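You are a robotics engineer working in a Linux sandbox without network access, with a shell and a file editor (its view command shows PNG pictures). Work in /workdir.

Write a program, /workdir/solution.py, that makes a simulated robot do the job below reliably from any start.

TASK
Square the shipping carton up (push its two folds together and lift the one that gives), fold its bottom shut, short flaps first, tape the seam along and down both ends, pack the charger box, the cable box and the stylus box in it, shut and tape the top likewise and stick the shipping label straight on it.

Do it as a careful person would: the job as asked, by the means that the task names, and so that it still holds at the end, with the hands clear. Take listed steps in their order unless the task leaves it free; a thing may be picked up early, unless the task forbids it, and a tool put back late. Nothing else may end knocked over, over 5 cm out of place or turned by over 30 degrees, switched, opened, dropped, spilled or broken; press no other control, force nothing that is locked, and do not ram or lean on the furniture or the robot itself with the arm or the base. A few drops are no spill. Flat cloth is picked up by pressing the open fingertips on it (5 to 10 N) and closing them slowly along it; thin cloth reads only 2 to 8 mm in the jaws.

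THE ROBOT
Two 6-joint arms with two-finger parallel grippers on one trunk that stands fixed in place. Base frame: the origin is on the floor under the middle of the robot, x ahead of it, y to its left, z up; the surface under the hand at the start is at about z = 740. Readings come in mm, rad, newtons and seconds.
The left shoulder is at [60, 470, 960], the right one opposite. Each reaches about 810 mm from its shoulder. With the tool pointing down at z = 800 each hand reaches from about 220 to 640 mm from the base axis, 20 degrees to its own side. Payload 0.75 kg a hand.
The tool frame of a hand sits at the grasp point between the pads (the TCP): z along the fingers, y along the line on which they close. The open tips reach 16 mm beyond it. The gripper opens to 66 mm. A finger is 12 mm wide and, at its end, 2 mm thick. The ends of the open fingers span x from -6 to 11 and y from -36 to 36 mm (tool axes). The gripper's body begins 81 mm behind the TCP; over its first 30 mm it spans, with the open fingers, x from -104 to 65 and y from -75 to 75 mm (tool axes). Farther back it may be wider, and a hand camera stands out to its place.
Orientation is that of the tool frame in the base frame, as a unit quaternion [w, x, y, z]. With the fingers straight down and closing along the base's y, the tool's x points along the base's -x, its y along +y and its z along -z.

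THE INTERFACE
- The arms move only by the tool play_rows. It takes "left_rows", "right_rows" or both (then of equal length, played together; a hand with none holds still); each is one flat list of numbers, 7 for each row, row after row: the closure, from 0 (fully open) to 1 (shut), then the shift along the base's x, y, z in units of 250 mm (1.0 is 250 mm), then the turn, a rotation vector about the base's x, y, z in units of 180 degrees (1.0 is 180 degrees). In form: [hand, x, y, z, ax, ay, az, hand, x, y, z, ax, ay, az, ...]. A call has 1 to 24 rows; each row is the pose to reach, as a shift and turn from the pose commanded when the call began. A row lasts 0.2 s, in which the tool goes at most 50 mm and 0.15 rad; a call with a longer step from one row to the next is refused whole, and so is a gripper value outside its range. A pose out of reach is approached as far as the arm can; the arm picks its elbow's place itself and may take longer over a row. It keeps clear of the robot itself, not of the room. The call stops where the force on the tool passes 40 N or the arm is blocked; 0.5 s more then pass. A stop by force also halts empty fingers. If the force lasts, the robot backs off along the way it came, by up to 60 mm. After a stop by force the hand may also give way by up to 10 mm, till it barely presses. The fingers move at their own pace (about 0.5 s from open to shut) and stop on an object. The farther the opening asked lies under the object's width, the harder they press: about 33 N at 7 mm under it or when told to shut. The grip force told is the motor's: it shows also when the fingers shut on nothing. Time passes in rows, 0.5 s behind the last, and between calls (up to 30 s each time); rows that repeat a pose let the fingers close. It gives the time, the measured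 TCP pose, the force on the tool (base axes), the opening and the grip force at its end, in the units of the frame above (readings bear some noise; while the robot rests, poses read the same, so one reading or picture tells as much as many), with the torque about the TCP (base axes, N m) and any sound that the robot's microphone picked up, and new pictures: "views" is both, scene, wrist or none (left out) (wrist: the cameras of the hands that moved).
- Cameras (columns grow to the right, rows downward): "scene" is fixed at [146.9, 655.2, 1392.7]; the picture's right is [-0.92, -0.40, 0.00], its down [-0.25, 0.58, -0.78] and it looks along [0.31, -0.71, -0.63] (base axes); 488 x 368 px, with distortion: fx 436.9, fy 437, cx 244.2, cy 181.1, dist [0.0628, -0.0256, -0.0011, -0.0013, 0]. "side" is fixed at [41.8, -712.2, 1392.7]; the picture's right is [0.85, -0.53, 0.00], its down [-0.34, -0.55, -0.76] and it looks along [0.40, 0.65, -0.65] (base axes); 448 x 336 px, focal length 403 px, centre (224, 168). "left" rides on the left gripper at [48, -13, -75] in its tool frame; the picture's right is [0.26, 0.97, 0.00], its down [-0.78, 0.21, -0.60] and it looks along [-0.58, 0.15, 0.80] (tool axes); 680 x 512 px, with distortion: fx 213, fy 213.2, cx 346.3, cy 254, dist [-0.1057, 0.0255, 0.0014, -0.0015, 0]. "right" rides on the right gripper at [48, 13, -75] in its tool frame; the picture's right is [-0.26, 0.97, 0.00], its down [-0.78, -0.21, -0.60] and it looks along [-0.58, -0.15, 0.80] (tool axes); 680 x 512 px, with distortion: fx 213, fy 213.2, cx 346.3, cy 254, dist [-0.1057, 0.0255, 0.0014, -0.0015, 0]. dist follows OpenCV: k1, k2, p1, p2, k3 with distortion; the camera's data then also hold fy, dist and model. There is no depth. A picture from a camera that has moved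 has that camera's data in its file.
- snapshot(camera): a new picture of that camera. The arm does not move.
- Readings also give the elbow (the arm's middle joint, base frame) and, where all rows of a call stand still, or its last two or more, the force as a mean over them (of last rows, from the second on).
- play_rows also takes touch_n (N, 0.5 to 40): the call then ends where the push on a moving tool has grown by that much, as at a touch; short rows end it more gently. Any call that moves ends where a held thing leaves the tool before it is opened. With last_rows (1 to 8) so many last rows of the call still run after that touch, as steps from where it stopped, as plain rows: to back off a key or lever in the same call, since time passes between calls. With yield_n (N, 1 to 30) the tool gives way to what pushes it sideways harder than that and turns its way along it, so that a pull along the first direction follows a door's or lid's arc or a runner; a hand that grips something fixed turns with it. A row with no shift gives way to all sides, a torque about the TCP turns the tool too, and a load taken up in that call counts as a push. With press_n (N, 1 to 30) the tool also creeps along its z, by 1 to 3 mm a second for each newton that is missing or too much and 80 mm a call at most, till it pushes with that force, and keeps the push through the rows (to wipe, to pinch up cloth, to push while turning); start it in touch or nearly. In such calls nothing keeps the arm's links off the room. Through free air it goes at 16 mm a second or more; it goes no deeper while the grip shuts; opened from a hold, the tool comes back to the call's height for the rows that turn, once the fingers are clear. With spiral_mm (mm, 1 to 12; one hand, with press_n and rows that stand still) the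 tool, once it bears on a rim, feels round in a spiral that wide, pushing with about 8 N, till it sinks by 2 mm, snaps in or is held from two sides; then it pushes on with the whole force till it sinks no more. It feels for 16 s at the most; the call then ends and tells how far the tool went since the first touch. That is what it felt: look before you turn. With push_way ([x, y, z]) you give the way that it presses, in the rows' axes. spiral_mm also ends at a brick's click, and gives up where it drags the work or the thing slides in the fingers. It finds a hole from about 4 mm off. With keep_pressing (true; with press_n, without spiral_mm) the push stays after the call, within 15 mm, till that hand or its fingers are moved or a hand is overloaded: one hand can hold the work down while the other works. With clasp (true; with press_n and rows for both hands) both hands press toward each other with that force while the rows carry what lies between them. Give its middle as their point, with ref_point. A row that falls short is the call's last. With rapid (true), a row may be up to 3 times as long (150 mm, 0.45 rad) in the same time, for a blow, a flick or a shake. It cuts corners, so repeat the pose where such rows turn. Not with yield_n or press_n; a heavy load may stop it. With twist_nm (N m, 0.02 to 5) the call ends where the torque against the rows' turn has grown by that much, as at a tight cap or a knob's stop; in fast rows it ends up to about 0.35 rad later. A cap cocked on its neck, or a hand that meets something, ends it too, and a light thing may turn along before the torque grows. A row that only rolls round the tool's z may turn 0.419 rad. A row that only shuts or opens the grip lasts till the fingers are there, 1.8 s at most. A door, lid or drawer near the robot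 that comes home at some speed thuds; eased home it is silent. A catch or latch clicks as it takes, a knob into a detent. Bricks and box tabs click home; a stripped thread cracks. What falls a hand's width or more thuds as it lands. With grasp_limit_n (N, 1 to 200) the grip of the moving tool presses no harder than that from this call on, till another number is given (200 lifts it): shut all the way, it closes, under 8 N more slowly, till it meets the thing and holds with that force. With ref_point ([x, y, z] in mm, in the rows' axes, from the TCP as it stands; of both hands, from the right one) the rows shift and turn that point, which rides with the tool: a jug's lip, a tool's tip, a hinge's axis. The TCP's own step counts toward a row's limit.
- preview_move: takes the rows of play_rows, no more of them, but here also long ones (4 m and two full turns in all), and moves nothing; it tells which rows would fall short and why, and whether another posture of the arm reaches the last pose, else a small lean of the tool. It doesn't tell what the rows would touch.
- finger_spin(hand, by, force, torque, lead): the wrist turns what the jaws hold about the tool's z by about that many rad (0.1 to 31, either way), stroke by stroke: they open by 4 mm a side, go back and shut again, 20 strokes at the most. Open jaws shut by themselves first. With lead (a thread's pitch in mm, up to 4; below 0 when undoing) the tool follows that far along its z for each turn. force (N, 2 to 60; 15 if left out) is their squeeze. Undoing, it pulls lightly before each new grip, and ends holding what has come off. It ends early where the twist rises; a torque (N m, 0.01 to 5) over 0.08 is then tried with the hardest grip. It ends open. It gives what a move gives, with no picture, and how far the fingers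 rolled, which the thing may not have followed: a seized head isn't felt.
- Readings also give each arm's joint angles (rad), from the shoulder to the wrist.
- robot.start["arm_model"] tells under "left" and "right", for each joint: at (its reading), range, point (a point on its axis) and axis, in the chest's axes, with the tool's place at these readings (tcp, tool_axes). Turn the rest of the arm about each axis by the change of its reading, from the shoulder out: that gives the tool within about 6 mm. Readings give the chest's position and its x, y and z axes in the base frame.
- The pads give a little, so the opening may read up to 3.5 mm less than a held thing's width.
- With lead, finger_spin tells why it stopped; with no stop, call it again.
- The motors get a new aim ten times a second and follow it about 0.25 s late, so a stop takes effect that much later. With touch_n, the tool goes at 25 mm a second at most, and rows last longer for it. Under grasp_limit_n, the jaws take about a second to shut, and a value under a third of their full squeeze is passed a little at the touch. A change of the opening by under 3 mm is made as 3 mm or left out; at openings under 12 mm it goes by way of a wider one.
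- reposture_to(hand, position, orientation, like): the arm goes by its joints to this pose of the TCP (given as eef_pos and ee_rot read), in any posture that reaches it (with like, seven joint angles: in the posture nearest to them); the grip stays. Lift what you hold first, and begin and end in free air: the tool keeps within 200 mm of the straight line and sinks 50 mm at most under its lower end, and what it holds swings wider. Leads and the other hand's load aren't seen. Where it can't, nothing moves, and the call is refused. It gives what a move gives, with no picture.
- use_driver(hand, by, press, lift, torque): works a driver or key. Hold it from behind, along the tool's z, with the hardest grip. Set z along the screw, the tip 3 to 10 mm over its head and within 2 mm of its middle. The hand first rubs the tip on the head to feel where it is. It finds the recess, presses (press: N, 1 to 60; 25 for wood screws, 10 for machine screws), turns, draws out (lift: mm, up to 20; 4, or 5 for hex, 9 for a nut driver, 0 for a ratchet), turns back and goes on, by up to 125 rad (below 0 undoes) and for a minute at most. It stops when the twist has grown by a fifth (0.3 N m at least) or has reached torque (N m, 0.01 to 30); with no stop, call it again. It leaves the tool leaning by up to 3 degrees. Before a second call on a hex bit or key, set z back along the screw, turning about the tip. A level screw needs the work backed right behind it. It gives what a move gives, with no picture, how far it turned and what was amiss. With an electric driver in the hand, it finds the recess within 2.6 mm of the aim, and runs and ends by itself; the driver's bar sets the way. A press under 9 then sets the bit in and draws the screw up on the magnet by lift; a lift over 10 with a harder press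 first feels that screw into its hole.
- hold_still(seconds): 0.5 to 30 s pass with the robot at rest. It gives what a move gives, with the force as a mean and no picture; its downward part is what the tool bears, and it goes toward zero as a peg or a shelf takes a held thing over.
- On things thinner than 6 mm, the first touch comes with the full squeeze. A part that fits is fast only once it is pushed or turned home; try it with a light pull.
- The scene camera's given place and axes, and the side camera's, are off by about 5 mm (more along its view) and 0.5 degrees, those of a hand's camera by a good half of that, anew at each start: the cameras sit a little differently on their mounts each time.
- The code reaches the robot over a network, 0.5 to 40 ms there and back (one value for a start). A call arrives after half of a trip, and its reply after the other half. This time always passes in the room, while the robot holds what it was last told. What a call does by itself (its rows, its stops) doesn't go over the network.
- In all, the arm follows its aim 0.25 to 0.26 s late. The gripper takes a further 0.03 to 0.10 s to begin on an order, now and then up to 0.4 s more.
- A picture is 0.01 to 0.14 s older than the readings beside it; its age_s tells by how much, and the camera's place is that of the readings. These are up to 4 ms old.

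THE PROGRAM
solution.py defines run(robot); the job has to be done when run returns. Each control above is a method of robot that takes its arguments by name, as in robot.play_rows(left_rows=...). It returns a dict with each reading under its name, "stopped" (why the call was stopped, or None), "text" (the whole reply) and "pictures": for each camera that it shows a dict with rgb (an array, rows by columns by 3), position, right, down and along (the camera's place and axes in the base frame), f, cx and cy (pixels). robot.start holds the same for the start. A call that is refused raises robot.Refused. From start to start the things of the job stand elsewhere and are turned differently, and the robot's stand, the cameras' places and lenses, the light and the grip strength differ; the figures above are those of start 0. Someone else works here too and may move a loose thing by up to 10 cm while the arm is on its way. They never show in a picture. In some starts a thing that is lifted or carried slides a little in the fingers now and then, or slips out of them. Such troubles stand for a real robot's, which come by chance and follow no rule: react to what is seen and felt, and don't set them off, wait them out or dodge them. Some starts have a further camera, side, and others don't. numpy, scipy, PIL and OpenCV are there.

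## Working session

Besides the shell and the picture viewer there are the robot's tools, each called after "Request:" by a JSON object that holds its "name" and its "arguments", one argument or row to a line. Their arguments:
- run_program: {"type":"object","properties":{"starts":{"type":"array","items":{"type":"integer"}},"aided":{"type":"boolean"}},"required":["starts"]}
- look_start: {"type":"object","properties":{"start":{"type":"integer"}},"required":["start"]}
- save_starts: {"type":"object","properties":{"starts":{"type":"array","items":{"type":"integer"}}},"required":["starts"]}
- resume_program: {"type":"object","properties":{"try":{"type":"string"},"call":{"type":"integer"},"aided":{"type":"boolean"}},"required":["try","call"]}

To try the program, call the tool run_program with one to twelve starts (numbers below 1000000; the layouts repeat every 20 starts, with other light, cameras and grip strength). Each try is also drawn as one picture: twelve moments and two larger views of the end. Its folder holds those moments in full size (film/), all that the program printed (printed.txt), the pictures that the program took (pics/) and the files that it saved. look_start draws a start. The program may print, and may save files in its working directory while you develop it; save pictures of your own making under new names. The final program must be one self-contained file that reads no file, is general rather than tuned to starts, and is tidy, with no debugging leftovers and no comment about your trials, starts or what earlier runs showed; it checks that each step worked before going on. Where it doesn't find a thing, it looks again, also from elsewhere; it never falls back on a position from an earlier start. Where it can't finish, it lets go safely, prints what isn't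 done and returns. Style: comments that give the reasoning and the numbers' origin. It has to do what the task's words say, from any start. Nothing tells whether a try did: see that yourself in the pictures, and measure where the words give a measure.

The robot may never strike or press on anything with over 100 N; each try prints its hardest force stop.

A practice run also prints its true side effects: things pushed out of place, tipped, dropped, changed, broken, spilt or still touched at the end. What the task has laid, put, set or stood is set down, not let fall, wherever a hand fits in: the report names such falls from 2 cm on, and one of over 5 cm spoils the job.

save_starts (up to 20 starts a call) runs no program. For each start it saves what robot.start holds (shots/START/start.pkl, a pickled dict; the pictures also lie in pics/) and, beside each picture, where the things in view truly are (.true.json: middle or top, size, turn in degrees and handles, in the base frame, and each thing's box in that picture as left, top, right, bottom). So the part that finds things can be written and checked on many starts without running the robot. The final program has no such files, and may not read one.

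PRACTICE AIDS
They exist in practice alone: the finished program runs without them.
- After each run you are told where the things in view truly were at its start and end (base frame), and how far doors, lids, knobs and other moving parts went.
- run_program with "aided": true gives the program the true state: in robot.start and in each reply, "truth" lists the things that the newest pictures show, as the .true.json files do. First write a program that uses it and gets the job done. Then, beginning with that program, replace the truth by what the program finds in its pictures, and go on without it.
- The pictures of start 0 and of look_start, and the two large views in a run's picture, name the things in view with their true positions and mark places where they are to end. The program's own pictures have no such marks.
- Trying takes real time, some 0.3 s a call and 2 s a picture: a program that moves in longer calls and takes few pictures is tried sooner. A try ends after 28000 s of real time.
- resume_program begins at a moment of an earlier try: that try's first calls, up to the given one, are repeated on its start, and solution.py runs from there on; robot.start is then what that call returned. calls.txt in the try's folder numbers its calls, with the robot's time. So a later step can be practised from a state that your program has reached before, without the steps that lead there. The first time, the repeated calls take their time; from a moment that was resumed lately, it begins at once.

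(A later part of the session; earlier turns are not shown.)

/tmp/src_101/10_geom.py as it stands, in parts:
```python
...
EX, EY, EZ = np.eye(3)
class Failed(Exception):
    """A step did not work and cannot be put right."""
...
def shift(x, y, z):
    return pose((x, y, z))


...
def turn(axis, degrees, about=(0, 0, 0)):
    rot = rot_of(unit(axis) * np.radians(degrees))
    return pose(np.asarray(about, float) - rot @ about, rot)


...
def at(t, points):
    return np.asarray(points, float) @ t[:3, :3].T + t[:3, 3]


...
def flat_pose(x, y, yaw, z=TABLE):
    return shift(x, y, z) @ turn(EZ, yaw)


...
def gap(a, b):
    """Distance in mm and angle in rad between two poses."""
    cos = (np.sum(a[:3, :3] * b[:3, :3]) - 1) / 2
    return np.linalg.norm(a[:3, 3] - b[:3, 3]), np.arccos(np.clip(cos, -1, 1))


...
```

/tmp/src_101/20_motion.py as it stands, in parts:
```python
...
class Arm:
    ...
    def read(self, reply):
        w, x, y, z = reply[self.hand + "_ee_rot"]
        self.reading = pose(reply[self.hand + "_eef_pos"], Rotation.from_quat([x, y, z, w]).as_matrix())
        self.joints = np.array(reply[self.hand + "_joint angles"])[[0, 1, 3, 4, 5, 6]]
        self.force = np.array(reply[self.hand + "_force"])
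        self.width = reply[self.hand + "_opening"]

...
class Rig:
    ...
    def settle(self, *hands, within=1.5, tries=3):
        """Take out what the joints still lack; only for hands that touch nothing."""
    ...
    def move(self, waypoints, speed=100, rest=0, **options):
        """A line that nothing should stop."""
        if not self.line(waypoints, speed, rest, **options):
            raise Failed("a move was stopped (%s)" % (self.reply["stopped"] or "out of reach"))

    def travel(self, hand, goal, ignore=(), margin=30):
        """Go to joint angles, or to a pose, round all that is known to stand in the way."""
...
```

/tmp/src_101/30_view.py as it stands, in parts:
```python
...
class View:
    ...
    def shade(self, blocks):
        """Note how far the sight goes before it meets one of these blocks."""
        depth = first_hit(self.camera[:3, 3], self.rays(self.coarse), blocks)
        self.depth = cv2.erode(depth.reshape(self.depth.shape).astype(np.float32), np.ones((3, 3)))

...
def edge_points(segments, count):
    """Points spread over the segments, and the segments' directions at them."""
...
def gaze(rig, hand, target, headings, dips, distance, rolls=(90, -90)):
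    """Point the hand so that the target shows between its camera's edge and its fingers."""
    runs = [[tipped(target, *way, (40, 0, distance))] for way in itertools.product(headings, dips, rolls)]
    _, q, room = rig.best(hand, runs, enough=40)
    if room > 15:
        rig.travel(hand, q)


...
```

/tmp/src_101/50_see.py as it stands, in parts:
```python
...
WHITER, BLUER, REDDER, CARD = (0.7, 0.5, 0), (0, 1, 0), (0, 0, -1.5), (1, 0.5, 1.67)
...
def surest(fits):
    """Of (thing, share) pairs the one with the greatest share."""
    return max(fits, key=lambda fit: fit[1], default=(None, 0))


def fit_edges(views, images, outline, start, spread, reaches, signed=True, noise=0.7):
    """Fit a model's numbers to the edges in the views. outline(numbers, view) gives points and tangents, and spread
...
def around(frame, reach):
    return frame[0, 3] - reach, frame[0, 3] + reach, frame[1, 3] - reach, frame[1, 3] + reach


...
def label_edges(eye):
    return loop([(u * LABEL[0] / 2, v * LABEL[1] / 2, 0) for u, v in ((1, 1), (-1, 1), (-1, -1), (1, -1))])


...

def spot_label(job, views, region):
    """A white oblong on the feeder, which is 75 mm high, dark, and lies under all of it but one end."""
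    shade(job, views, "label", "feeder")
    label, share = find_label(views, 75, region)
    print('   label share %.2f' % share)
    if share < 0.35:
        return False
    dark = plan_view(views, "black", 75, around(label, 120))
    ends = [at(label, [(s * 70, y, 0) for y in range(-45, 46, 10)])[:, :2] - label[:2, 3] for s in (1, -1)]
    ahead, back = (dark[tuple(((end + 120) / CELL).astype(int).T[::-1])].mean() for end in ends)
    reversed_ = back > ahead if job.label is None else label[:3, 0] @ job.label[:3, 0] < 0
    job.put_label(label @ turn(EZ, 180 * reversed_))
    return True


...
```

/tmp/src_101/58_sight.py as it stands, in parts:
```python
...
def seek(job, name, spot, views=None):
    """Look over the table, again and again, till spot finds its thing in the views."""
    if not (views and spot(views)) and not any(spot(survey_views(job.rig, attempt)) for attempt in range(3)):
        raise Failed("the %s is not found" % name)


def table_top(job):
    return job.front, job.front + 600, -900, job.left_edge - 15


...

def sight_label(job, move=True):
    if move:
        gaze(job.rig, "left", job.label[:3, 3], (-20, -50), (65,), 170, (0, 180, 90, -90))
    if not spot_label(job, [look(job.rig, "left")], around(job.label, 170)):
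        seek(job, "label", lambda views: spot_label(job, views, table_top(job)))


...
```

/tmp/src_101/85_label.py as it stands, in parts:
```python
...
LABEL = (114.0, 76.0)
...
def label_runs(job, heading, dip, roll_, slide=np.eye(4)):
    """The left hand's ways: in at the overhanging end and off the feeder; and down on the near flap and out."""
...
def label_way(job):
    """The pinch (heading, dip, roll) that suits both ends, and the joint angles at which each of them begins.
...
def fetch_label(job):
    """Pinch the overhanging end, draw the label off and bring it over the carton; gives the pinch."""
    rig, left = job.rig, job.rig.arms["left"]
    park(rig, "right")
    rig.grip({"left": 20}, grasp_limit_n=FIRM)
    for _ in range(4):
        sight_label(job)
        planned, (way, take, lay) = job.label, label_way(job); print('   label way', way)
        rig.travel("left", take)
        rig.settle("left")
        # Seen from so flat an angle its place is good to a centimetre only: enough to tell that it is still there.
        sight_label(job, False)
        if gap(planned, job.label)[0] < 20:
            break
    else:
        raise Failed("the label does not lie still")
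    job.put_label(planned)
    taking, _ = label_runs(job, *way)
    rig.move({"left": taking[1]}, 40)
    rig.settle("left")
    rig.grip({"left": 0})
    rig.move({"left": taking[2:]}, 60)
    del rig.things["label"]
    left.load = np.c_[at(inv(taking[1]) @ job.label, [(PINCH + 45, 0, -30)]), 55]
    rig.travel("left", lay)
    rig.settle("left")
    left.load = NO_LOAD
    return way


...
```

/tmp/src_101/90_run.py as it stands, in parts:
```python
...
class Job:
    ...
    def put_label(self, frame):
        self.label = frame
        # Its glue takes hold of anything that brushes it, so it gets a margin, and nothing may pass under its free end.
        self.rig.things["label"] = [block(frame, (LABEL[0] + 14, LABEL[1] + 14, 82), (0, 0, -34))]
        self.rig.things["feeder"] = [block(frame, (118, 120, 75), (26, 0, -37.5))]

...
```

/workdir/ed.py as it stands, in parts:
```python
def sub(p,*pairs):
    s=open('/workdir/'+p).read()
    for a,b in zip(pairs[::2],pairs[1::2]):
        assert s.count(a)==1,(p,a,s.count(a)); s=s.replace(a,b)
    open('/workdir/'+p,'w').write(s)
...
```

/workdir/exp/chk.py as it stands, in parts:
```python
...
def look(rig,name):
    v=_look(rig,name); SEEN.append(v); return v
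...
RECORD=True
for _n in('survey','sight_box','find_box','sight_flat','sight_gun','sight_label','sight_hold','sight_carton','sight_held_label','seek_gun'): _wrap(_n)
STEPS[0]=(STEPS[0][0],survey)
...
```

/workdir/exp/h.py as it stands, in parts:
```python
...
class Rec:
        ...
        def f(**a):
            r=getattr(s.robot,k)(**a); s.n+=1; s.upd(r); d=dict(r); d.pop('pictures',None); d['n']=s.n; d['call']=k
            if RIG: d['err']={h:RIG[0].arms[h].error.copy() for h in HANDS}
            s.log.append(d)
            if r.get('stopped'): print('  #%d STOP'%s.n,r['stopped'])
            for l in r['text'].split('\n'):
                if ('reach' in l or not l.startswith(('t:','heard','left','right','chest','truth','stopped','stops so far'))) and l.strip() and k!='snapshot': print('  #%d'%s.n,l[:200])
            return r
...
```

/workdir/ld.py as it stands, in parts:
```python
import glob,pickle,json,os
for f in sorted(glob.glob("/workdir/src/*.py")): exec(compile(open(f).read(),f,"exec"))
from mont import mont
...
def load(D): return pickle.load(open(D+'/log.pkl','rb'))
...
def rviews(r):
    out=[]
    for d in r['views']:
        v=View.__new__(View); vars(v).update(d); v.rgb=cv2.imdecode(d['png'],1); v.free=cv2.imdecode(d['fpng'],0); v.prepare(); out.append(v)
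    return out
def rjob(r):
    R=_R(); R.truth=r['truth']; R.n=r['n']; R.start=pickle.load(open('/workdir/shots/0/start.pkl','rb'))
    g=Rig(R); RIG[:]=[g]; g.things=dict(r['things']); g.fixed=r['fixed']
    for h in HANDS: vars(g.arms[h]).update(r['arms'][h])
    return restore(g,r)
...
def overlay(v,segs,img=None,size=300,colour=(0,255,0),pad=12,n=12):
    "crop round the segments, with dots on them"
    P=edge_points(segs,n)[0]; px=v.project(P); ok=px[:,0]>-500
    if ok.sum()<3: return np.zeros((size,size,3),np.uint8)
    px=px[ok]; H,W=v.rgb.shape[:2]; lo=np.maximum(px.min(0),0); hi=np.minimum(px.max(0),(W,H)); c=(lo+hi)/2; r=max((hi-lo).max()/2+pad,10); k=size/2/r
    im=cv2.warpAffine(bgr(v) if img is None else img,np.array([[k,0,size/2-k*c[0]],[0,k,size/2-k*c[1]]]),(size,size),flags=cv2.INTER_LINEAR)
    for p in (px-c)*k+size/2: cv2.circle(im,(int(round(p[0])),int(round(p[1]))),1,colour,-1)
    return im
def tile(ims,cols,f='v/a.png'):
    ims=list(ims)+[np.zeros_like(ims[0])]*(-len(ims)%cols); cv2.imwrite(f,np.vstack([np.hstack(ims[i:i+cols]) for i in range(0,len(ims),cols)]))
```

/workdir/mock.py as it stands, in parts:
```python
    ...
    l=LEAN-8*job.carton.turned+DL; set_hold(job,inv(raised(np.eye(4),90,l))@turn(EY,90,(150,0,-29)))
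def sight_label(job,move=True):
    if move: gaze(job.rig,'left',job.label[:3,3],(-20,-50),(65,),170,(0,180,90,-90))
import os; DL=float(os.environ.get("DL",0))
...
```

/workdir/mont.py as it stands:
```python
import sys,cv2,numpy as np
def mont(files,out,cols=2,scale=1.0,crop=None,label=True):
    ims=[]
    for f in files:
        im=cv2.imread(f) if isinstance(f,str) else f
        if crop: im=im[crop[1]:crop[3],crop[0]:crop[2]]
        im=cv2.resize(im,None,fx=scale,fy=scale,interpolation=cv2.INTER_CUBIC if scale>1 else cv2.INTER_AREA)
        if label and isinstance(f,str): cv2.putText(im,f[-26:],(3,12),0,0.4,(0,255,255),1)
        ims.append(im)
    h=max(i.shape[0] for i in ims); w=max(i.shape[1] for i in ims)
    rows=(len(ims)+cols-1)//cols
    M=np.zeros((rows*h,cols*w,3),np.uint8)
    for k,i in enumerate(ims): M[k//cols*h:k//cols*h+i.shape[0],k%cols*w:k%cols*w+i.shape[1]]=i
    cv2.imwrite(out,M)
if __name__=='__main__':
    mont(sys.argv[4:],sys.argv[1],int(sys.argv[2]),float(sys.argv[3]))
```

View /tmp/a.png

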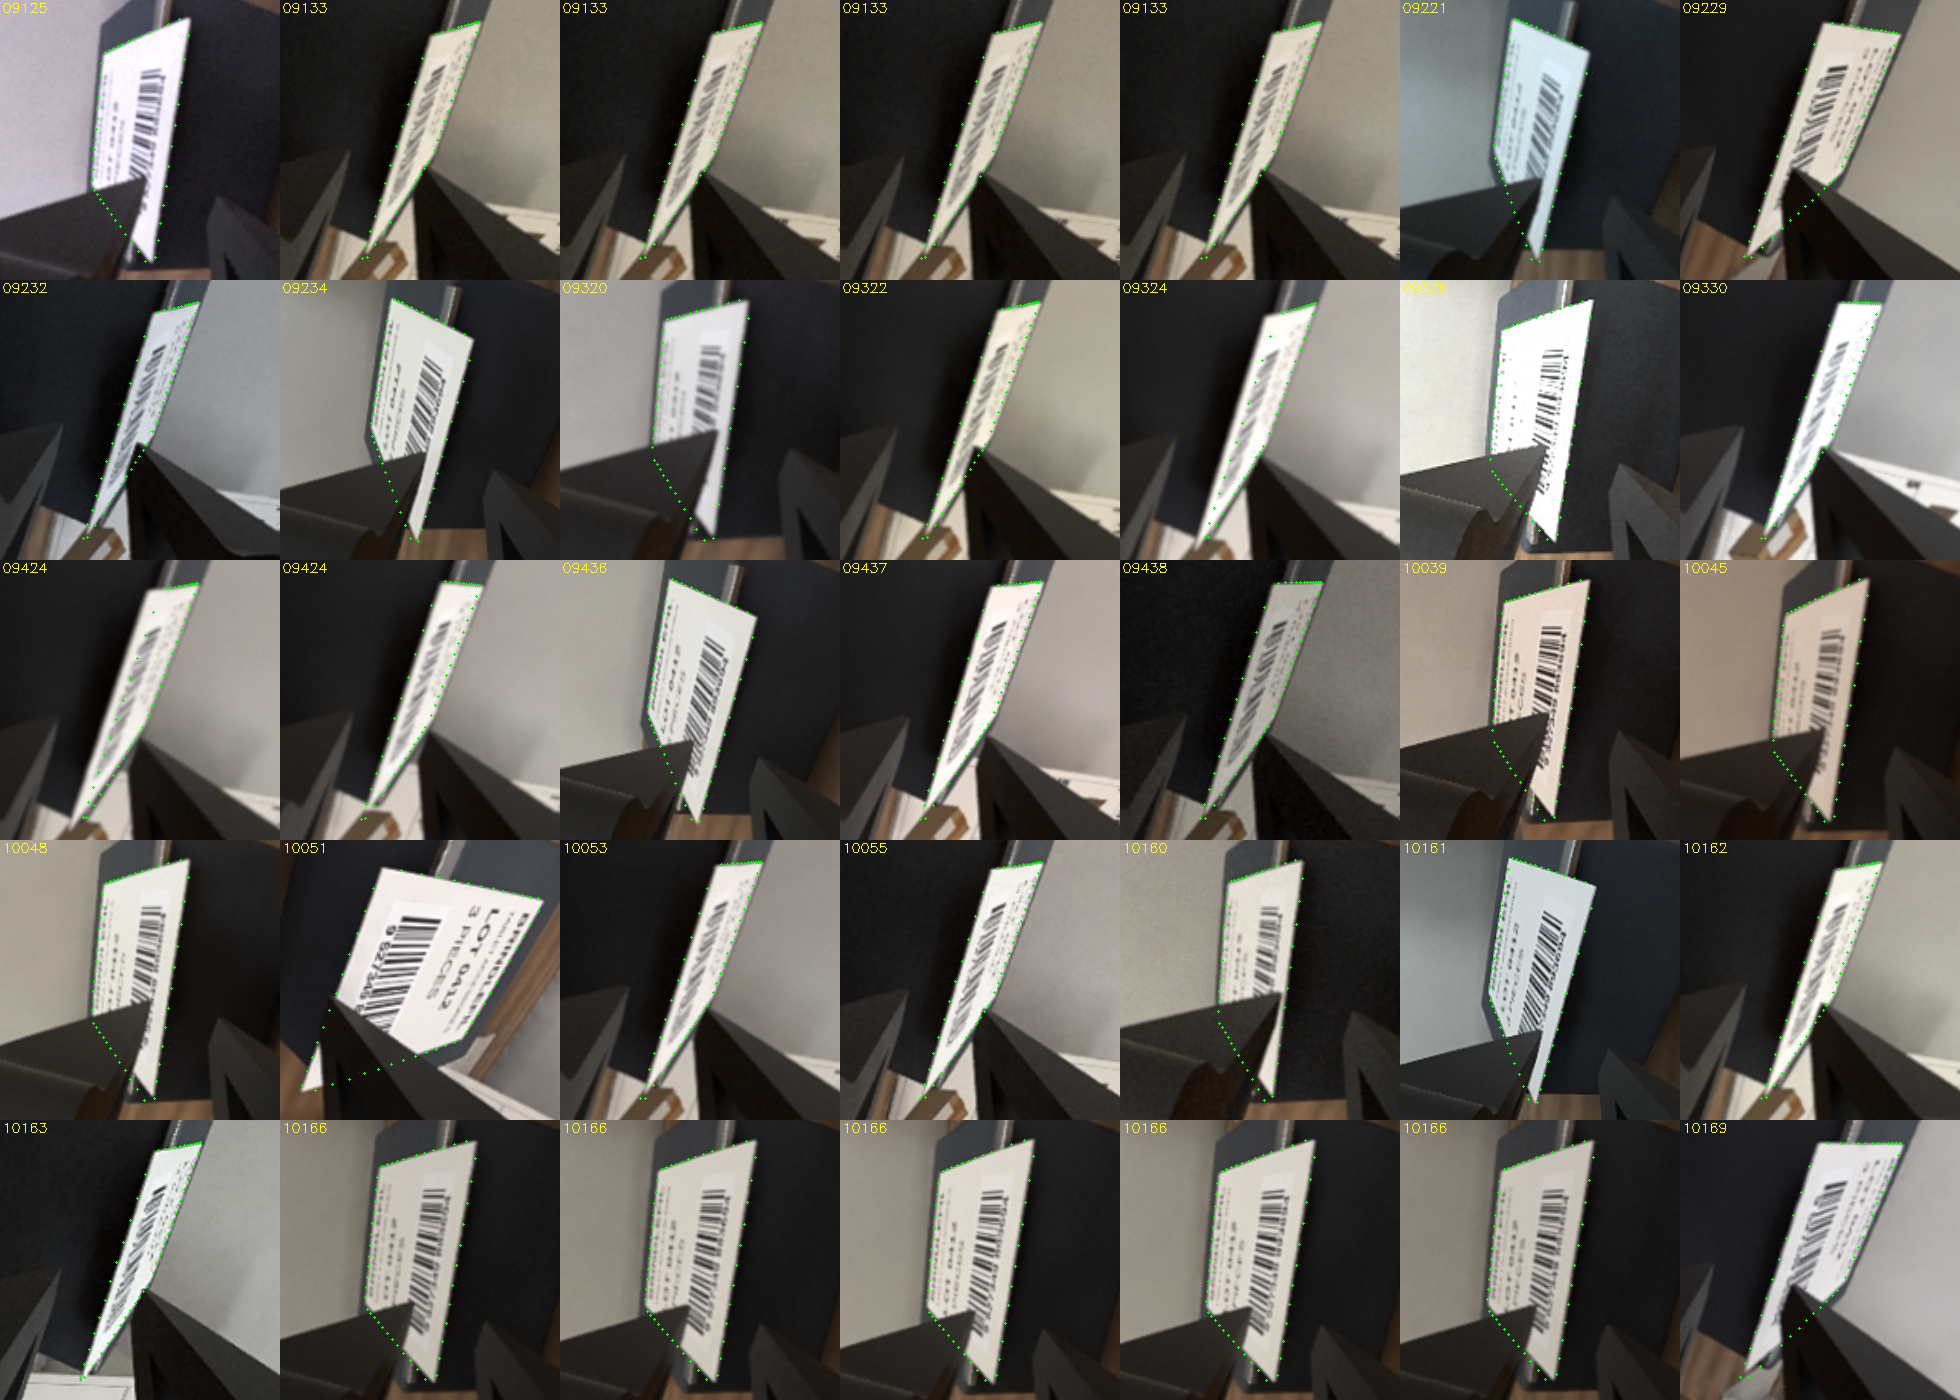

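```bash
cd /workdir && cat > /tmp/lfit.py <<'E'
import sys; sys.path.insert(0,'/workdir')
exec(open('/workdir/ld.py').read())
def fit_label_end(view, label):
    points, tangents = edge_points(label_edges(None), 12)
    def outline(d, _):
        frame = label @ flat_pose(*d[:4]) @ turn(EY, d[4], -LABEL[0] / 2 * EX)
        return at(frame, points), tangents @ frame[:3, :3].T, np.ones(len(points), bool)
    d, share = surest(fit_edges([view], [view.tones @ np.float32(WHITER)], outline, (0, 0, 0, z, -1.5), (3, 5, 2, 8, 2), (8, 5, 3, 2, 1.5)) for z in (0, -10, 10))
    return label @ flat_pose(*d[:4]) @ turn(EY, d[4], -LABEL[0] / 2 * EX), share, d
ims=[]
for r in pickle.load(open('/tmp/lrec.pkl','rb')):
    job=rjob(r); v=rviews(r)[0]; shade(job,[v],'label','feeder')
    F,share,d=fit_label_end(v,job.label)
    a=job.rig.arms['left']; 
    bad=[fit_label_end(v,job.label@flat_pose(*m,0)) for m in ((30,0,0),(-30,0,0),(0,25,0),(0,-25,0),(60,40,0))]
    print(r['D'],r['n'],d,'%.2f'%share,'tool-goal z %.1f'%(a.tool-a.goal)[2,3], ' moved:',' '.join('%.2f(%.0f,%.0f,%.0f)'%(b[1],*b[2][[0,1,3]]) for b in bad))
    im=overlay(v,[at(F,e) for e in label_edges(None)],size=280); cv2.putText(im,r['D'][:3]+r['D'][9:],(2,12),0,.45,(0,255,255),1); ims.append(im)
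tile(ims,7,'/tmp/a.png')
E
python3 /tmp/lfit.py
```

```text
091_start25 2390 [-0.4 -3.2  0.6 -1.8 -0.8] 0.88 tool-goal z 0.3  moved: 0.77(1,-4,1) 0.83(1,3,10) 0.52(0,2,-2) 0.41(0,2,-2) 0.45(-0,1,-13)
091_start33 971 [-0.9 -3.1  0.4 -1.9 -0.9] 0.90 tool-goal z 0.4  moved: 0.83(-0,-3,0) 0.83(1,-1,3) 0.40(-0,-1,7) 0.57(0,2,-2) 0.26(0,3,-10)
091_start33 997 [-0.9 -2.   0.3 -1.9 -0.9] 0.90 tool-goal z 0.6  moved: 0.84(-0,-2,0) 0.79(0,0,4) 0.38(-1,-3,-2) 0.59(0,3,-2) 0.25(0,-0,-9)
091_start33 1023 [-0.9 -1.9  0.4 -2.  -0.9] 0.90 tool-goal z -0.1  moved: 0.84(-0,-2,0) 0.77(0,1,3) 0.40(-0,-2,4) 0.50(-0,-1,-2) 0.30(-0,-1,-10)
091_start33 1048 [-0.9 -1.9  0.3 -1.8 -0.9] 0.90 tool-goal z 0.1  moved: 0.84(-0,-2,0) 0.79(0,0,4) 0.36(-0,-1,6) 0.59(0,3,-2) 0.34(-0,-0,-9)
092_start21 957 [-0.4 -0.9 -0.1 -2.7 -1.1] 0.88 tool-goal z -0.4  moved: 0.76(-1,0,-15) 0.78(1,-2,9) 0.48(1,-4,-4) 0.41(1,0,-3) 0.47(0,1,-9)
092_start29 918 [-0.9  2.3  0.2 -1.  -1.4] 0.87 tool-goal z 0.1  moved: 0.79(-1,1,-11) 0.82(1,4,8) 0.44(-0,-4,-1) 0.59(1,7,-2) 0.38(0,-0,-11)
092_start32 992 [-0.7 -1.4  0.2 -2.2 -0.8] 0.85 tool-goal z -1.1  moved: 0.80(-0,-4,-8) 0.78(0,1,3) 0.40(-0,0,9) 0.49(0,3,-2) 0.30(-0,0,-10)
092_start34 954 [ 0.  -0.6 -0.1 -1.  -1.1] 0.88 tool-goal z 1.5  moved: 0.77(-0,-0,2) 0.76(1,-2,12) 0.45(1,-1,-2) 0.45(0,-0,-1) 0.45(0,1,-8)
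093_start20 1017 [-0.  -0.3  0.2  0.1 -1.5] 0.86 tool-goal z 1.2  moved: 0.85(-2,-5,-12) 0.84(1,4,12) 0.46(0,-1,-0) 0.47(1,6,-0) 0.41(-0,-0,-12)
093_start22 1084 [-0.6 -0.8  0.3 -1.1 -1. ] 0.87 tool-goal z -2.2  moved: 0.82(-0,-1,1) 0.83(0,1,4) 0.38(-0,-1,-1) 0.59(0,3,-1) 0.30(-0,-2,-11)
093_start24 1844 [-0.5 -3.8 -0.2 -1.9 -1.7] 0.82 tool-goal z -0.5  moved: 0.79(-0,-4,1) 0.79(0,-1,3) 0.40(-0,-1,5) 0.56(0,1,-2) 0.30(0,3,-9)
093_start26 962 [-0.4 -2.   0.3 -5.8 -0.8] 0.86 tool-goal z -0.6  moved: 0.68(-0,-5,-11) 0.58(0,1,-0) 0.46(-0,3,-6) 0.65(1,4,-7) 0.12(-0,-1,-12)
093_start30 1009 [ 0.  -2.1  0.1 -1.2 -1.1] 0.84 tool-goal z 0.7  moved: 0.80(-0,-2,1) 0.80(0,-1,4) 0.36(-0,-2,5) 0.57(0,4,-1) 0.28(0,1,-9)
094_start24 1764 [-1.1 -3.6 -0.3 -3.7 -1.9] 0.89 tool-goal z -0.4  moved: 0.78(-0,-4,-1) 0.78(0,-1,1) 0.38(-1,-4,-4) 0.54(-0,1,-4) 0.25(0,4,-10)
094_start24 1769 [-0.7 -0.  -1.  -3.4 -1.6] 0.82 tool-goal z -0.1  moved: 0.79(-0,-1,-1) 0.78(0,2,2) 0.40(-1,-3,-3) 0.53(0,4,-4) 0.28(-0,-2,-10)
094_start36 935 [-0.4 -5.2 -0.3 -3.9 -0.9] 0.87 tool-goal z 3.2  moved: 0.71(-0,-5,-1) 0.60(-0,-6,0) 0.57(-0,0,-4) 0.64(0,0,-4) 0.41(0,3,-12)
094_start37 995 [-0.7 -0.1  0.6 -3.3 -1.4] 0.80 tool-goal z 0.6  moved: 0.84(-0,0,-1) 0.79(1,2,3) 0.54(-0,-0,10) 0.53(-0,-1,-3) 0.30(-0,-4,-5)
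094_start38 1169 [-0.9 -1.   0.2 -2.7 -0.9] 0.87 tool-goal z 0.6  moved: 0.84(-0,-1,-0) 0.80(0,0,3) 0.48(-0,-0,10) 0.58(-0,-2,-3) 0.30(0,3,-10)
100_start39 975 [-0.1 -0.5  0.3 -1.  -1.3] 0.86 tool-goal z 2.8  moved: 0.85(-2,-5,-13) 0.85(1,4,11) 0.67(-0,5,-1) 0.53(0,6,-1) 0.52(-0,-2,-13)
100_start45 1009 [-0.4 -4.3  0.6 -1.7 -0.8] 0.86 tool-goal z 0.6  moved: 0.78(0,-5,1) 0.82(1,2,10) 0.56(0,1,-2) 0.49(1,3,-2) 0.41(0,-0,-12)
100_start48 928 [-0.3 -2.3  0.2 -3.6 -1.4] 0.88 tool-goal z 0.1  moved: 0.77(0,-3,-0) 0.86(1,3,9) 0.60(-0,4,-4) 0.58(1,5,-4) 0.45(0,0,-10)
100_start51 979 [-0.1 -0.4  0.3 -3.1 -0.7] 0.86 tool-goal z 0.5  moved: 0.80(1,-0,0) 0.72(-1,1,3) 0.58(-0,-6,-3) 0.58(0,-2,-3) 0.40(-0,-1,-14)
100_start53 1152 [-0.9 -1.   0.2 -2.2 -1. ] 0.89 tool-goal z 0.4  moved: 0.81(-0,-1,0) 0.78(0,1,3) 0.42(-0,-3,-2) 0.54(0,3,-2) 0.32(-0,-3,-10)
100_start55 1006 [-0.7 -0.5  0.  -1.  -1. ] 0.87 tool-goal z 1.5  moved: 0.85(-0,-1,1) 0.68(0,1,-0) 0.43(-0,-2,5) 0.51(0,0,-1) 0.26(-0,-4,-3)
101_start60 1319 [ 0.1  0.8  0.2  0.5 -1.3] 0.86 tool-goal z -1.0  moved: 0.87(-1,-3,-10) 0.84(1,5,11) 0.48(0,0,0) 0.51(1,8,0) 0.39(0,-5,-9)
101_start61 978 [-0.3 -5.8 -0.6 -2.4 -1.2] 0.88 tool-goal z -0.2  moved: 0.62(1,-1,0) 0.76(1,-6,11) 0.50(-0,-0,-2) 0.53(1,-1,-3) 0.43(0,1,-9)
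101_start62 1010 [-0.5 -1.3  0.1 -0.7 -1. ] 0.88 tool-goal z 0.1  moved: 0.84(0,-1,2) 0.79(0,1,5) 0.42(-0,-2,5) 0.51(0,3,-1) 0.28(0,-0,-8)
101_start63 1232 [-0.6 -3.6 -0.1 -3.1 -0.3] 0.90 tool-goal z -1.9  moved: 0.87(-0,-4,-1) 0.78(0,-1,2) 0.42(-1,-3,-3) 0.59(0,2,-3) 0.34(-1,-4,-14)
101_start66 1034 [ -0.5  -4.8  -0.1 -10.7  -1.4] 0.88 tool-goal z -0.5  moved: 0.77(1,-6,-8) 0.86(2,1,3) 0.69(-0,1,-11) 0.61(0,2,-11) 0.22(-0,2,-9)
101_start66 1044 [-0.7 -7.6  0.4 -9.  -1.3] 0.88 tool-goal z 1.3  moved: 0.54(1,-0,-6) 0.86(2,-2,5) 0.72(0,-1,-9) 0.62(0,-1,-9) 0.23(-0,3,-16)
101_start66 1086 [ -1.   -5.6   0.2 -11.5  -1.4] 0.88 tool-goal z -4.0  moved: 0.76(0,-7,-8) 0.84(1,0,1) 0.66(-0,1,-12) 0.64(-1,1,-12) 0.23(0,-5,-10)
101_start66 1097 [-0.8 -8.6  0.3 -9.2 -1.4] 0.88 tool-goal z 0.0  moved: 0.55(1,-1,-6) 0.87(1,-3,4) 0.70(0,-2,-10) 0.60(-0,-2,-10) 0.19(-0,2,-15)
101_start66 1106 [-0.3 -7.8  0.3 -8.2 -1. ] 0.88 tool-goal z -0.4  moved: 0.55(1,-2,-5) 0.61(-0,-4,-2) 0.72(0,-2,-8) 0.63(1,-1,-9) 0.23(-0,2,-14)
101_start69 951 [-1.  -0.1  0.2 -2.  -1.7] 0.87 tool-goal z -0.9  moved: 0.77(-1,-3,-12) 0.80(1,2,8) 0.40(-0,-3,-2) 0.55(0,1,-3) 0.26(-1,0,-12)
```

```bash
cd /workdir && cat > /tmp/lfit.py <<'E'
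import sys; sys.path.insert(0,'/workdir')
exec(open('/workdir/ld.py').read())
def fit_label_end(view, label):
    points, tangents = edge_points(label_edges(None), 12)
    def outline(d, _):
        frame = label @ flat_pose(*d) @ turn(EY, -1.1, LABEL[0] / 2 * EX)
        return at(frame, points), tangents @ frame[:3, :3].T, np.ones(len(points), bool)
    d, share = surest(fit_edges([view], [view.tones @ np.float32(WHITER)], outline, (0, 0, 0, z), (12, 8, 2, 8), (8, 5, 3, 2, 1.5), noise=0.4) for z in (0, -10, 10))
    return share, d
for r in pickle.load(open('/tmp/lrec.pkl','rb')):
    job=rjob(r); v=rviews(r)[0]; shade(job,[v],'label','feeder')
    share,d=fit_label_end(v,job.label)
    bad=[fit_label_end(v,job.label@flat_pose(*m,0)) for m in ((30,0,0),(-30,0,0),(0,25,0),(0,-25,0),(60,0,0),(-60,0,0))]
    print(r['D'],d,'%.2f'%share, ' moved:',' '.join('%.2f(%.0f,%.0f,%.0f)'%(b[0],*b[1][[0,1,3]]) for b in bad))
E
python3 /tmp/lfit.py
```

```text
091_start25 [ 1.1 -3.5  0.8 -0.4] 0.88  moved: 0.83(-27,-4,-1) 0.88(30,-3,0) 0.52(2,2,-1) 0.42(2,5,-1) 0.33(7,6,-13) 0.69(-3,4,12)
091_start33 [-1.9 -3.   0.5  0.3] 0.85  moved: 0.48(-15,3,-3) 0.87(22,-2,1) 0.43(-0,-7,-15) 0.60(6,5,-1) 0.46(-2,-4,-1) 0.61(-1,0,5)
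091_start33 [-0.9 -2.   0.5  0.1] 0.85  moved: 0.59(-17,-2,-2) 0.89(23,-1,1) 0.47(2,-15,-0) 0.64(8,6,-2) 0.47(-8,-8,-10) 0.59(1,1,5)
091_start33 [-0.7 -1.9  0.5  0. ] 0.86  moved: 0.73(-20,-3,-2) 0.90(24,-1,1) 0.50(-1,-20,-0) 0.64(7,6,-1) 0.49(-10,-8,-10) 0.62(-1,1,5)
091_start33 [-0.5 -1.9  0.5  0.2] 0.83  moved: 0.80(-22,-3,-1) 0.89(23,-1,1) 0.47(3,-15,-0) 0.60(7,6,-1) 0.47(-7,-8,-10) 0.59(-25,2,7)
092_start21 [-0.6 -0.9 -0.1 -0.5] 0.88  moved: 0.88(-29,-1,-1) 0.88(28,-1,-0) 0.40(-0,5,-1) 0.40(-1,3,-0) 0.55(6,1,-13) 0.59(-2,-2,11)
092_start29 [-4.3  2.5  0.2  2.2] 0.89  moved: 0.89(-32,2,2) 0.89(24,3,3) 0.67(-5,-22,2) 0.63(-3,4,2) 0.58(-0,1,-7) 0.59(0,4,10)
092_start32 [ 5.1 -1.9  0.3 -1.1] 0.80  moved: 0.75(-15,-3,-3) 0.83(22,-1,1) 0.50(4,-14,-1) 0.66(9,6,-2) 0.50(-14,-6,-9) 0.61(-1,1,4)
092_start34 [ 0.2 -0.6 -0.1  1.1] 0.86  moved: 0.86(-29,-1,1) 0.88(29,-1,1) 0.45(0,-1,1) 0.86(-0,24,1) 0.49(24,2,-14) 0.66(1,-3,13)
093_start20 [-2.7  0.1  0.1  3.4] 0.86  moved: 0.86(-29,-0,2) 0.86(25,0,4) 0.50(-2,-1,3) 0.47(-2,8,3) 0.61(-10,-5,-6) 0.68(-7,6,16)
093_start22 [-1.5 -0.7  0.4  1.1] 0.83  moved: 0.79(-20,-2,-1) 0.89(21,0,2) 0.51(1,-14,1) 0.57(-1,-5,1) 0.51(7,-7,-11) 0.58(1,1,5)
093_start24 [-10.7  -2.9  -0.4   2.1] 0.88  moved: 0.87(-36,-3,2) 0.88(16,-3,3) 0.37(-9,-5,2) 0.53(-7,3,2) 0.50(6,-6,-2) 0.66(1,-0,5)
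093_start26 [ 1.8 -2.4  0.4 -4.7] 0.86  moved: 0.67(6,-6,-12) 0.86(28,-2,-3) 0.46(1,4,-4) 0.65(3,4,-5) 0.60(-3,-9,-16) 0.65(-9,6,10)
093_start30 [ 0.3 -2.1  0.1  1. ] 0.84  moved: 0.83(-24,-2,0) 0.87(22,-2,2) 0.34(2,1,1) 0.61(3,7,1) 0.48(2,-3,-1) 0.56(1,-1,6)
094_start24 [-11.1  -2.9  -0.7   0.3] 0.89  moved: 0.51(1,-3,1) 0.89(15,-3,1) 0.51(-17,-17,1) 0.53(-10,4,-0) 0.68(7,-6,-3) 0.66(1,-0,4)
094_start24 [-9.7  0.4 -1.2  0.4] 0.89  moved: 0.53(1,-0,1) 0.89(17,1,1) 0.48(-6,-13,-0) 0.62(2,9,-2) 0.50(6,-2,-3) 0.86(42,1,2)
094_start36 [ 0.2 -5.3 -0.4 -2.1] 0.87  moved: 0.89(-29,-5,-2) 0.87(29,-5,-2) 0.54(2,-6,-3) 0.64(1,0,-2) 0.47(-1,-5,-8) 0.64(-0,-6,11)
094_start37 [-7.3  0.3  0.7  0.2] 0.90  moved: 0.75(-30,-0,-1) 0.89(19,1,1) 0.50(-3,-13,-1) 0.53(-3,-1,-0) 0.49(-8,-5,-12) 0.89(46,1,1)
094_start38 [-1.3 -0.9  0.3 -0.5] 0.81  moved: 0.73(-22,-2,-2) 0.75(4,-0,1) 0.42(1,-6,-1) 0.65(8,8,-2) 0.49(-13,-4,-11) 0.64(47,-0,2)
100_start39 [-1.2 -0.3  0.3  1.7] 0.86  moved: 0.86(-29,-1,1) 0.86(26,0,3) 0.63(-2,5,2) 0.59(-2,8,2) 0.51(20,-7,-11) 0.68(-7,6,14)
100_start45 [ 2.3 -4.9  0.8 -0.6] 0.87  moved: 0.87(-25,-6,-2) 0.86(29,-4,1) 0.54(2,1,-1) 0.46(2,4,-1) 0.39(-5,-7,-4) 0.62(-6,3,12)
100_start48 [-2.3 -2.   0.  -0.6] 0.88  moved: 0.88(-31,-2,-1) 0.87(25,-1,1) 0.60(-2,4,-0) 0.56(-1,5,-1) 0.50(23,-10,-14) 0.69(-7,5,12)
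100_start51 [ 1.5 -0.6  0.3 -2.2] 0.88  moved: 0.65(26,-2,-11) 0.69(-5,1,10) 0.53(2,-5,-3) 0.57(2,-3,-2) 0.65(-2,-2,-12) 0.56(9,2,15)
100_start53 [-3.2 -0.9  0.3  0.4] 0.89  moved: 0.76(-23,-2,-1) 0.89(21,-1,1) 0.45(-0,-14,-0) 0.64(6,7,-1) 0.47(-9,-5,-10) 0.89(48,-0,2)
100_start55 [-1.5 -0.4  0.1  1.3] 0.83  moved: 0.82(-24,-1,-0) 0.89(23,0,2) 0.40(0,-6,1) 0.55(2,6,1) 0.55(5,-7,-13) 0.64(1,2,6)
101_start60 [-1.3  1.   0.2  3.2] 0.86  moved: 0.86(-27,0,2) 0.86(25,2,4) 0.48(-1,0,3) 0.48(-0,8,3) 0.61(-8,-4,-6) 0.56(-7,7,14)
101_start61 [-1.2 -5.8 -0.6  0.2] 0.88  moved: 0.88(-30,-6,-0) 0.88(28,-6,0) 0.56(-1,-1,0) 0.50(-3,0,1) 0.38(-3,5,-5) 0.66(1,-5,11)
101_start62 [-2.1 -1.2  0.2  1.7] 0.81  moved: 0.80(-23,-2,0) 0.85(22,-1,3) 0.40(-1,-4,1) 0.52(1,3,1) 0.50(-4,-2,1) 0.62(-0,1,6)
101_start63 [ 8.7 -4.3  0.1 -2.9] 0.80  moved: 0.74(-9,-5,-5) 0.57(23,-3,0) 0.49(10,-16,-3) 0.67(16,3,-4) 0.53(-16,-8,-9) 0.58(0,-1,2)
101_start66 [-2.7 -4.5 -0.3 -7.5] 0.88  moved: 0.58(-9,-8,-13) 0.57(1,-1,-2) 0.68(-2,1,-8) 0.60(-1,2,-8) 0.42(-7,-8,-13) 0.77(-9,4,7)
101_start66 [-2.5 -7.3  0.3 -6. ] 0.88  moved: 0.37(-4,-5,-2) 0.88(26,-7,-5) 0.72(-2,-1,-6) 0.56(-2,-0,-6) 0.30(-2,-0,-13) 0.70(-7,1,9)
101_start66 [-4.  -5.1 -0.  -8. ] 0.88  moved: 0.40(4,-5,-7) 0.88(25,-5,-8) 0.68(-3,1,-8) 0.60(-2,1,-9) 0.30(-9,-1,-13) 0.72(-8,4,6)
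101_start66 [-3.1 -8.2  0.1 -6. ] 0.88  moved: 0.37(-4,-6,-2) 0.88(25,-8,-5) 0.69(-2,-2,-6) 0.58(-1,-2,-7) 0.31(-3,-2,-13) 0.72(-8,1,8)
101_start66 [ 0.  -7.9  0.3 -6.2] 0.88  moved: 0.39(-3,-5,-1) 0.88(28,-7,-5) 0.72(1,-2,-7) 0.61(2,-2,-7) 0.29(1,-1,-13) 0.69(-8,1,8)
101_start69 [-6.   0.4  0.2  1.9] 0.87  moved: 0.87(-35,0,2) 0.89(23,1,2) 0.39(16,-24,3) 0.53(-5,-1,2) 0.57(-1,-3,-8) 0.64(3,3,10)
```

```bash
cd /workdir && python3 - <<'E'
from ed import *
sub('src/50_see.py','''def spot_label(job, views, region):''','''def fit_label_end(view, label):
    """The label's shift, turn and rise as seen from just before its free end, which droops by 2 mm."""
    points, tangents = edge_points(label_edges(None), 12)

    def outline(d, _):
        frame = label @ flat_pose(*d) @ turn(EY, -1.1, LABEL[0] / 2 * EX)
        return at(frame, points), tangents @ frame[:3, :3].T, np.ones(len(points), bool)

    return surest(fit_edges([view], [view.tones @ np.float32(WHITER)], outline, (0, 0, 0, rise), (10, 8, 2, 8),
                            (8, 5, 3, 2, 1.5), noise=0.4) for rise in (0, -10, 10))


def spot_label(job, views, region):''')
sub('src/58_sight.py','''def sight_label(job, move=True):
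    if move:
        gaze(job.rig, "left", job.label[:3, 3], (-20, -50), (65,), 170, (0, 180, 90, -90))
    if not spot_label(job, [look(job.rig, "left")], around(job.label, 170)):
        seek(job, "label", lambda views: spot_label(job, views, table_top(job)))
''','''def sight_label(job):
    gaze(job.rig, "left", job.label[:3, 3], (-20, -50), (65,), 170, (0, 180, 90, -90))
    if not spot_label(job, [look(job.rig, "left")], around(job.label, 170)):
        seek(job, "label", lambda views: spot_label(job, views, table_top(job)))


def sight_label_end(job, least):
    """Is the label still before the left hand? The arm's errors change with its posture, so the side and
    the height at which it shows from here are the ones that count; its distance is not seen as well."""
    view = look(job.rig, "left")
    shade(job, [view], "label", "feeder")
    (along, aside, _, rise), share = fit_label_end(view, job.label)
    print('   label end', along, aside, rise, 'share %.2f' % share)
    if still_there := share > least and abs(along) < 17:
        job.put_label(job.label @ shift(0, aside, rise))
    return still_there
''')
sub('src/85_label.py','''    for _ in range(4):
        sight_label(job)
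        planned, (way, take, lay) = job.label, label_way(job); print('   label way', way)
        rig.travel("left", take)
        rig.settle("left")
        # Seen from so flat an angle its place is good to a centimetre only: enough to tell that it is still there.
        sight_label(job, False)
        if gap(planned, job.label)[0] < 20:
            break
    else:
        raise Failed("the label does not lie still")
    job.put_label(planned)
    taking, _ = label_runs(job, *way)
    rig.move({"left": taking[1]}, 40)
    rig.settle("left")
''','''    for least in (0.7, 0.6, 0.45, 0.3):
        sight_label(job)
        way, take, lay = label_way(job); print('   label way', way)
        rig.travel("left", take)
        rig.settle("left")
        if sight_label_end(job, least):
            break
    else:
        raise Failed("the label does not lie still")
    taking, _ = label_runs(job, *way)
    for step in taking[:2]:
        rig.move({"left": step}, 40)
        rig.settle("left")
''')
sub('mock.py','''def sight_label(job,move=True):
    if move: gaze(''','''def sight_label_end(*a): return True
def sight_label(job):
    gaze(''')
sub('exp/chk.py',"'sight_label','sight_hold'","'sight_label','sight_label_end','sight_hold'")
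E
grep -n "sight_label" src/*.py; ls runs/101_start66/state_*; python3 -c "import sys; print(sys.version)"
```

```text
src/58_sight.py:137:def sight_label(job):
src/58_sight.py:143:def sight_label_end(job, least):
src/85_label.py:48:        sight_label(job)
src/85_label.py:52:        if sight_label_end(job, least):
runs/101_start66/state_1017.pkl
runs/101_start66/state_1145.pkl
runs/101_start66/state_1147.pkl
runs/101_start66/state_162.pkl
runs/101_start66/state_180.pkl
runs/101_start66/state_279.pkl
runs/101_start66/state_497.pkl
runs/101_start66/state_555.pkl
runs/101_start66/state_572.pkl
runs/101_start66/state_61.pkl
runs/101_start66/state_730.pkl
runs/101_start66/state_827.pkl
3.13.15 (main, Aug  5 2026, 12:25:43) [GCC 15.3.0]
```

```bash
cd /workdir && OMP_NUM_THREADS=1 python3 mock.py 17 6 | cut -c1-250; ./go 12
```

```text
17 22s ok ["standing it up 5 right ['stand_up:1827', 'robot']"]
6 14s ok []
```

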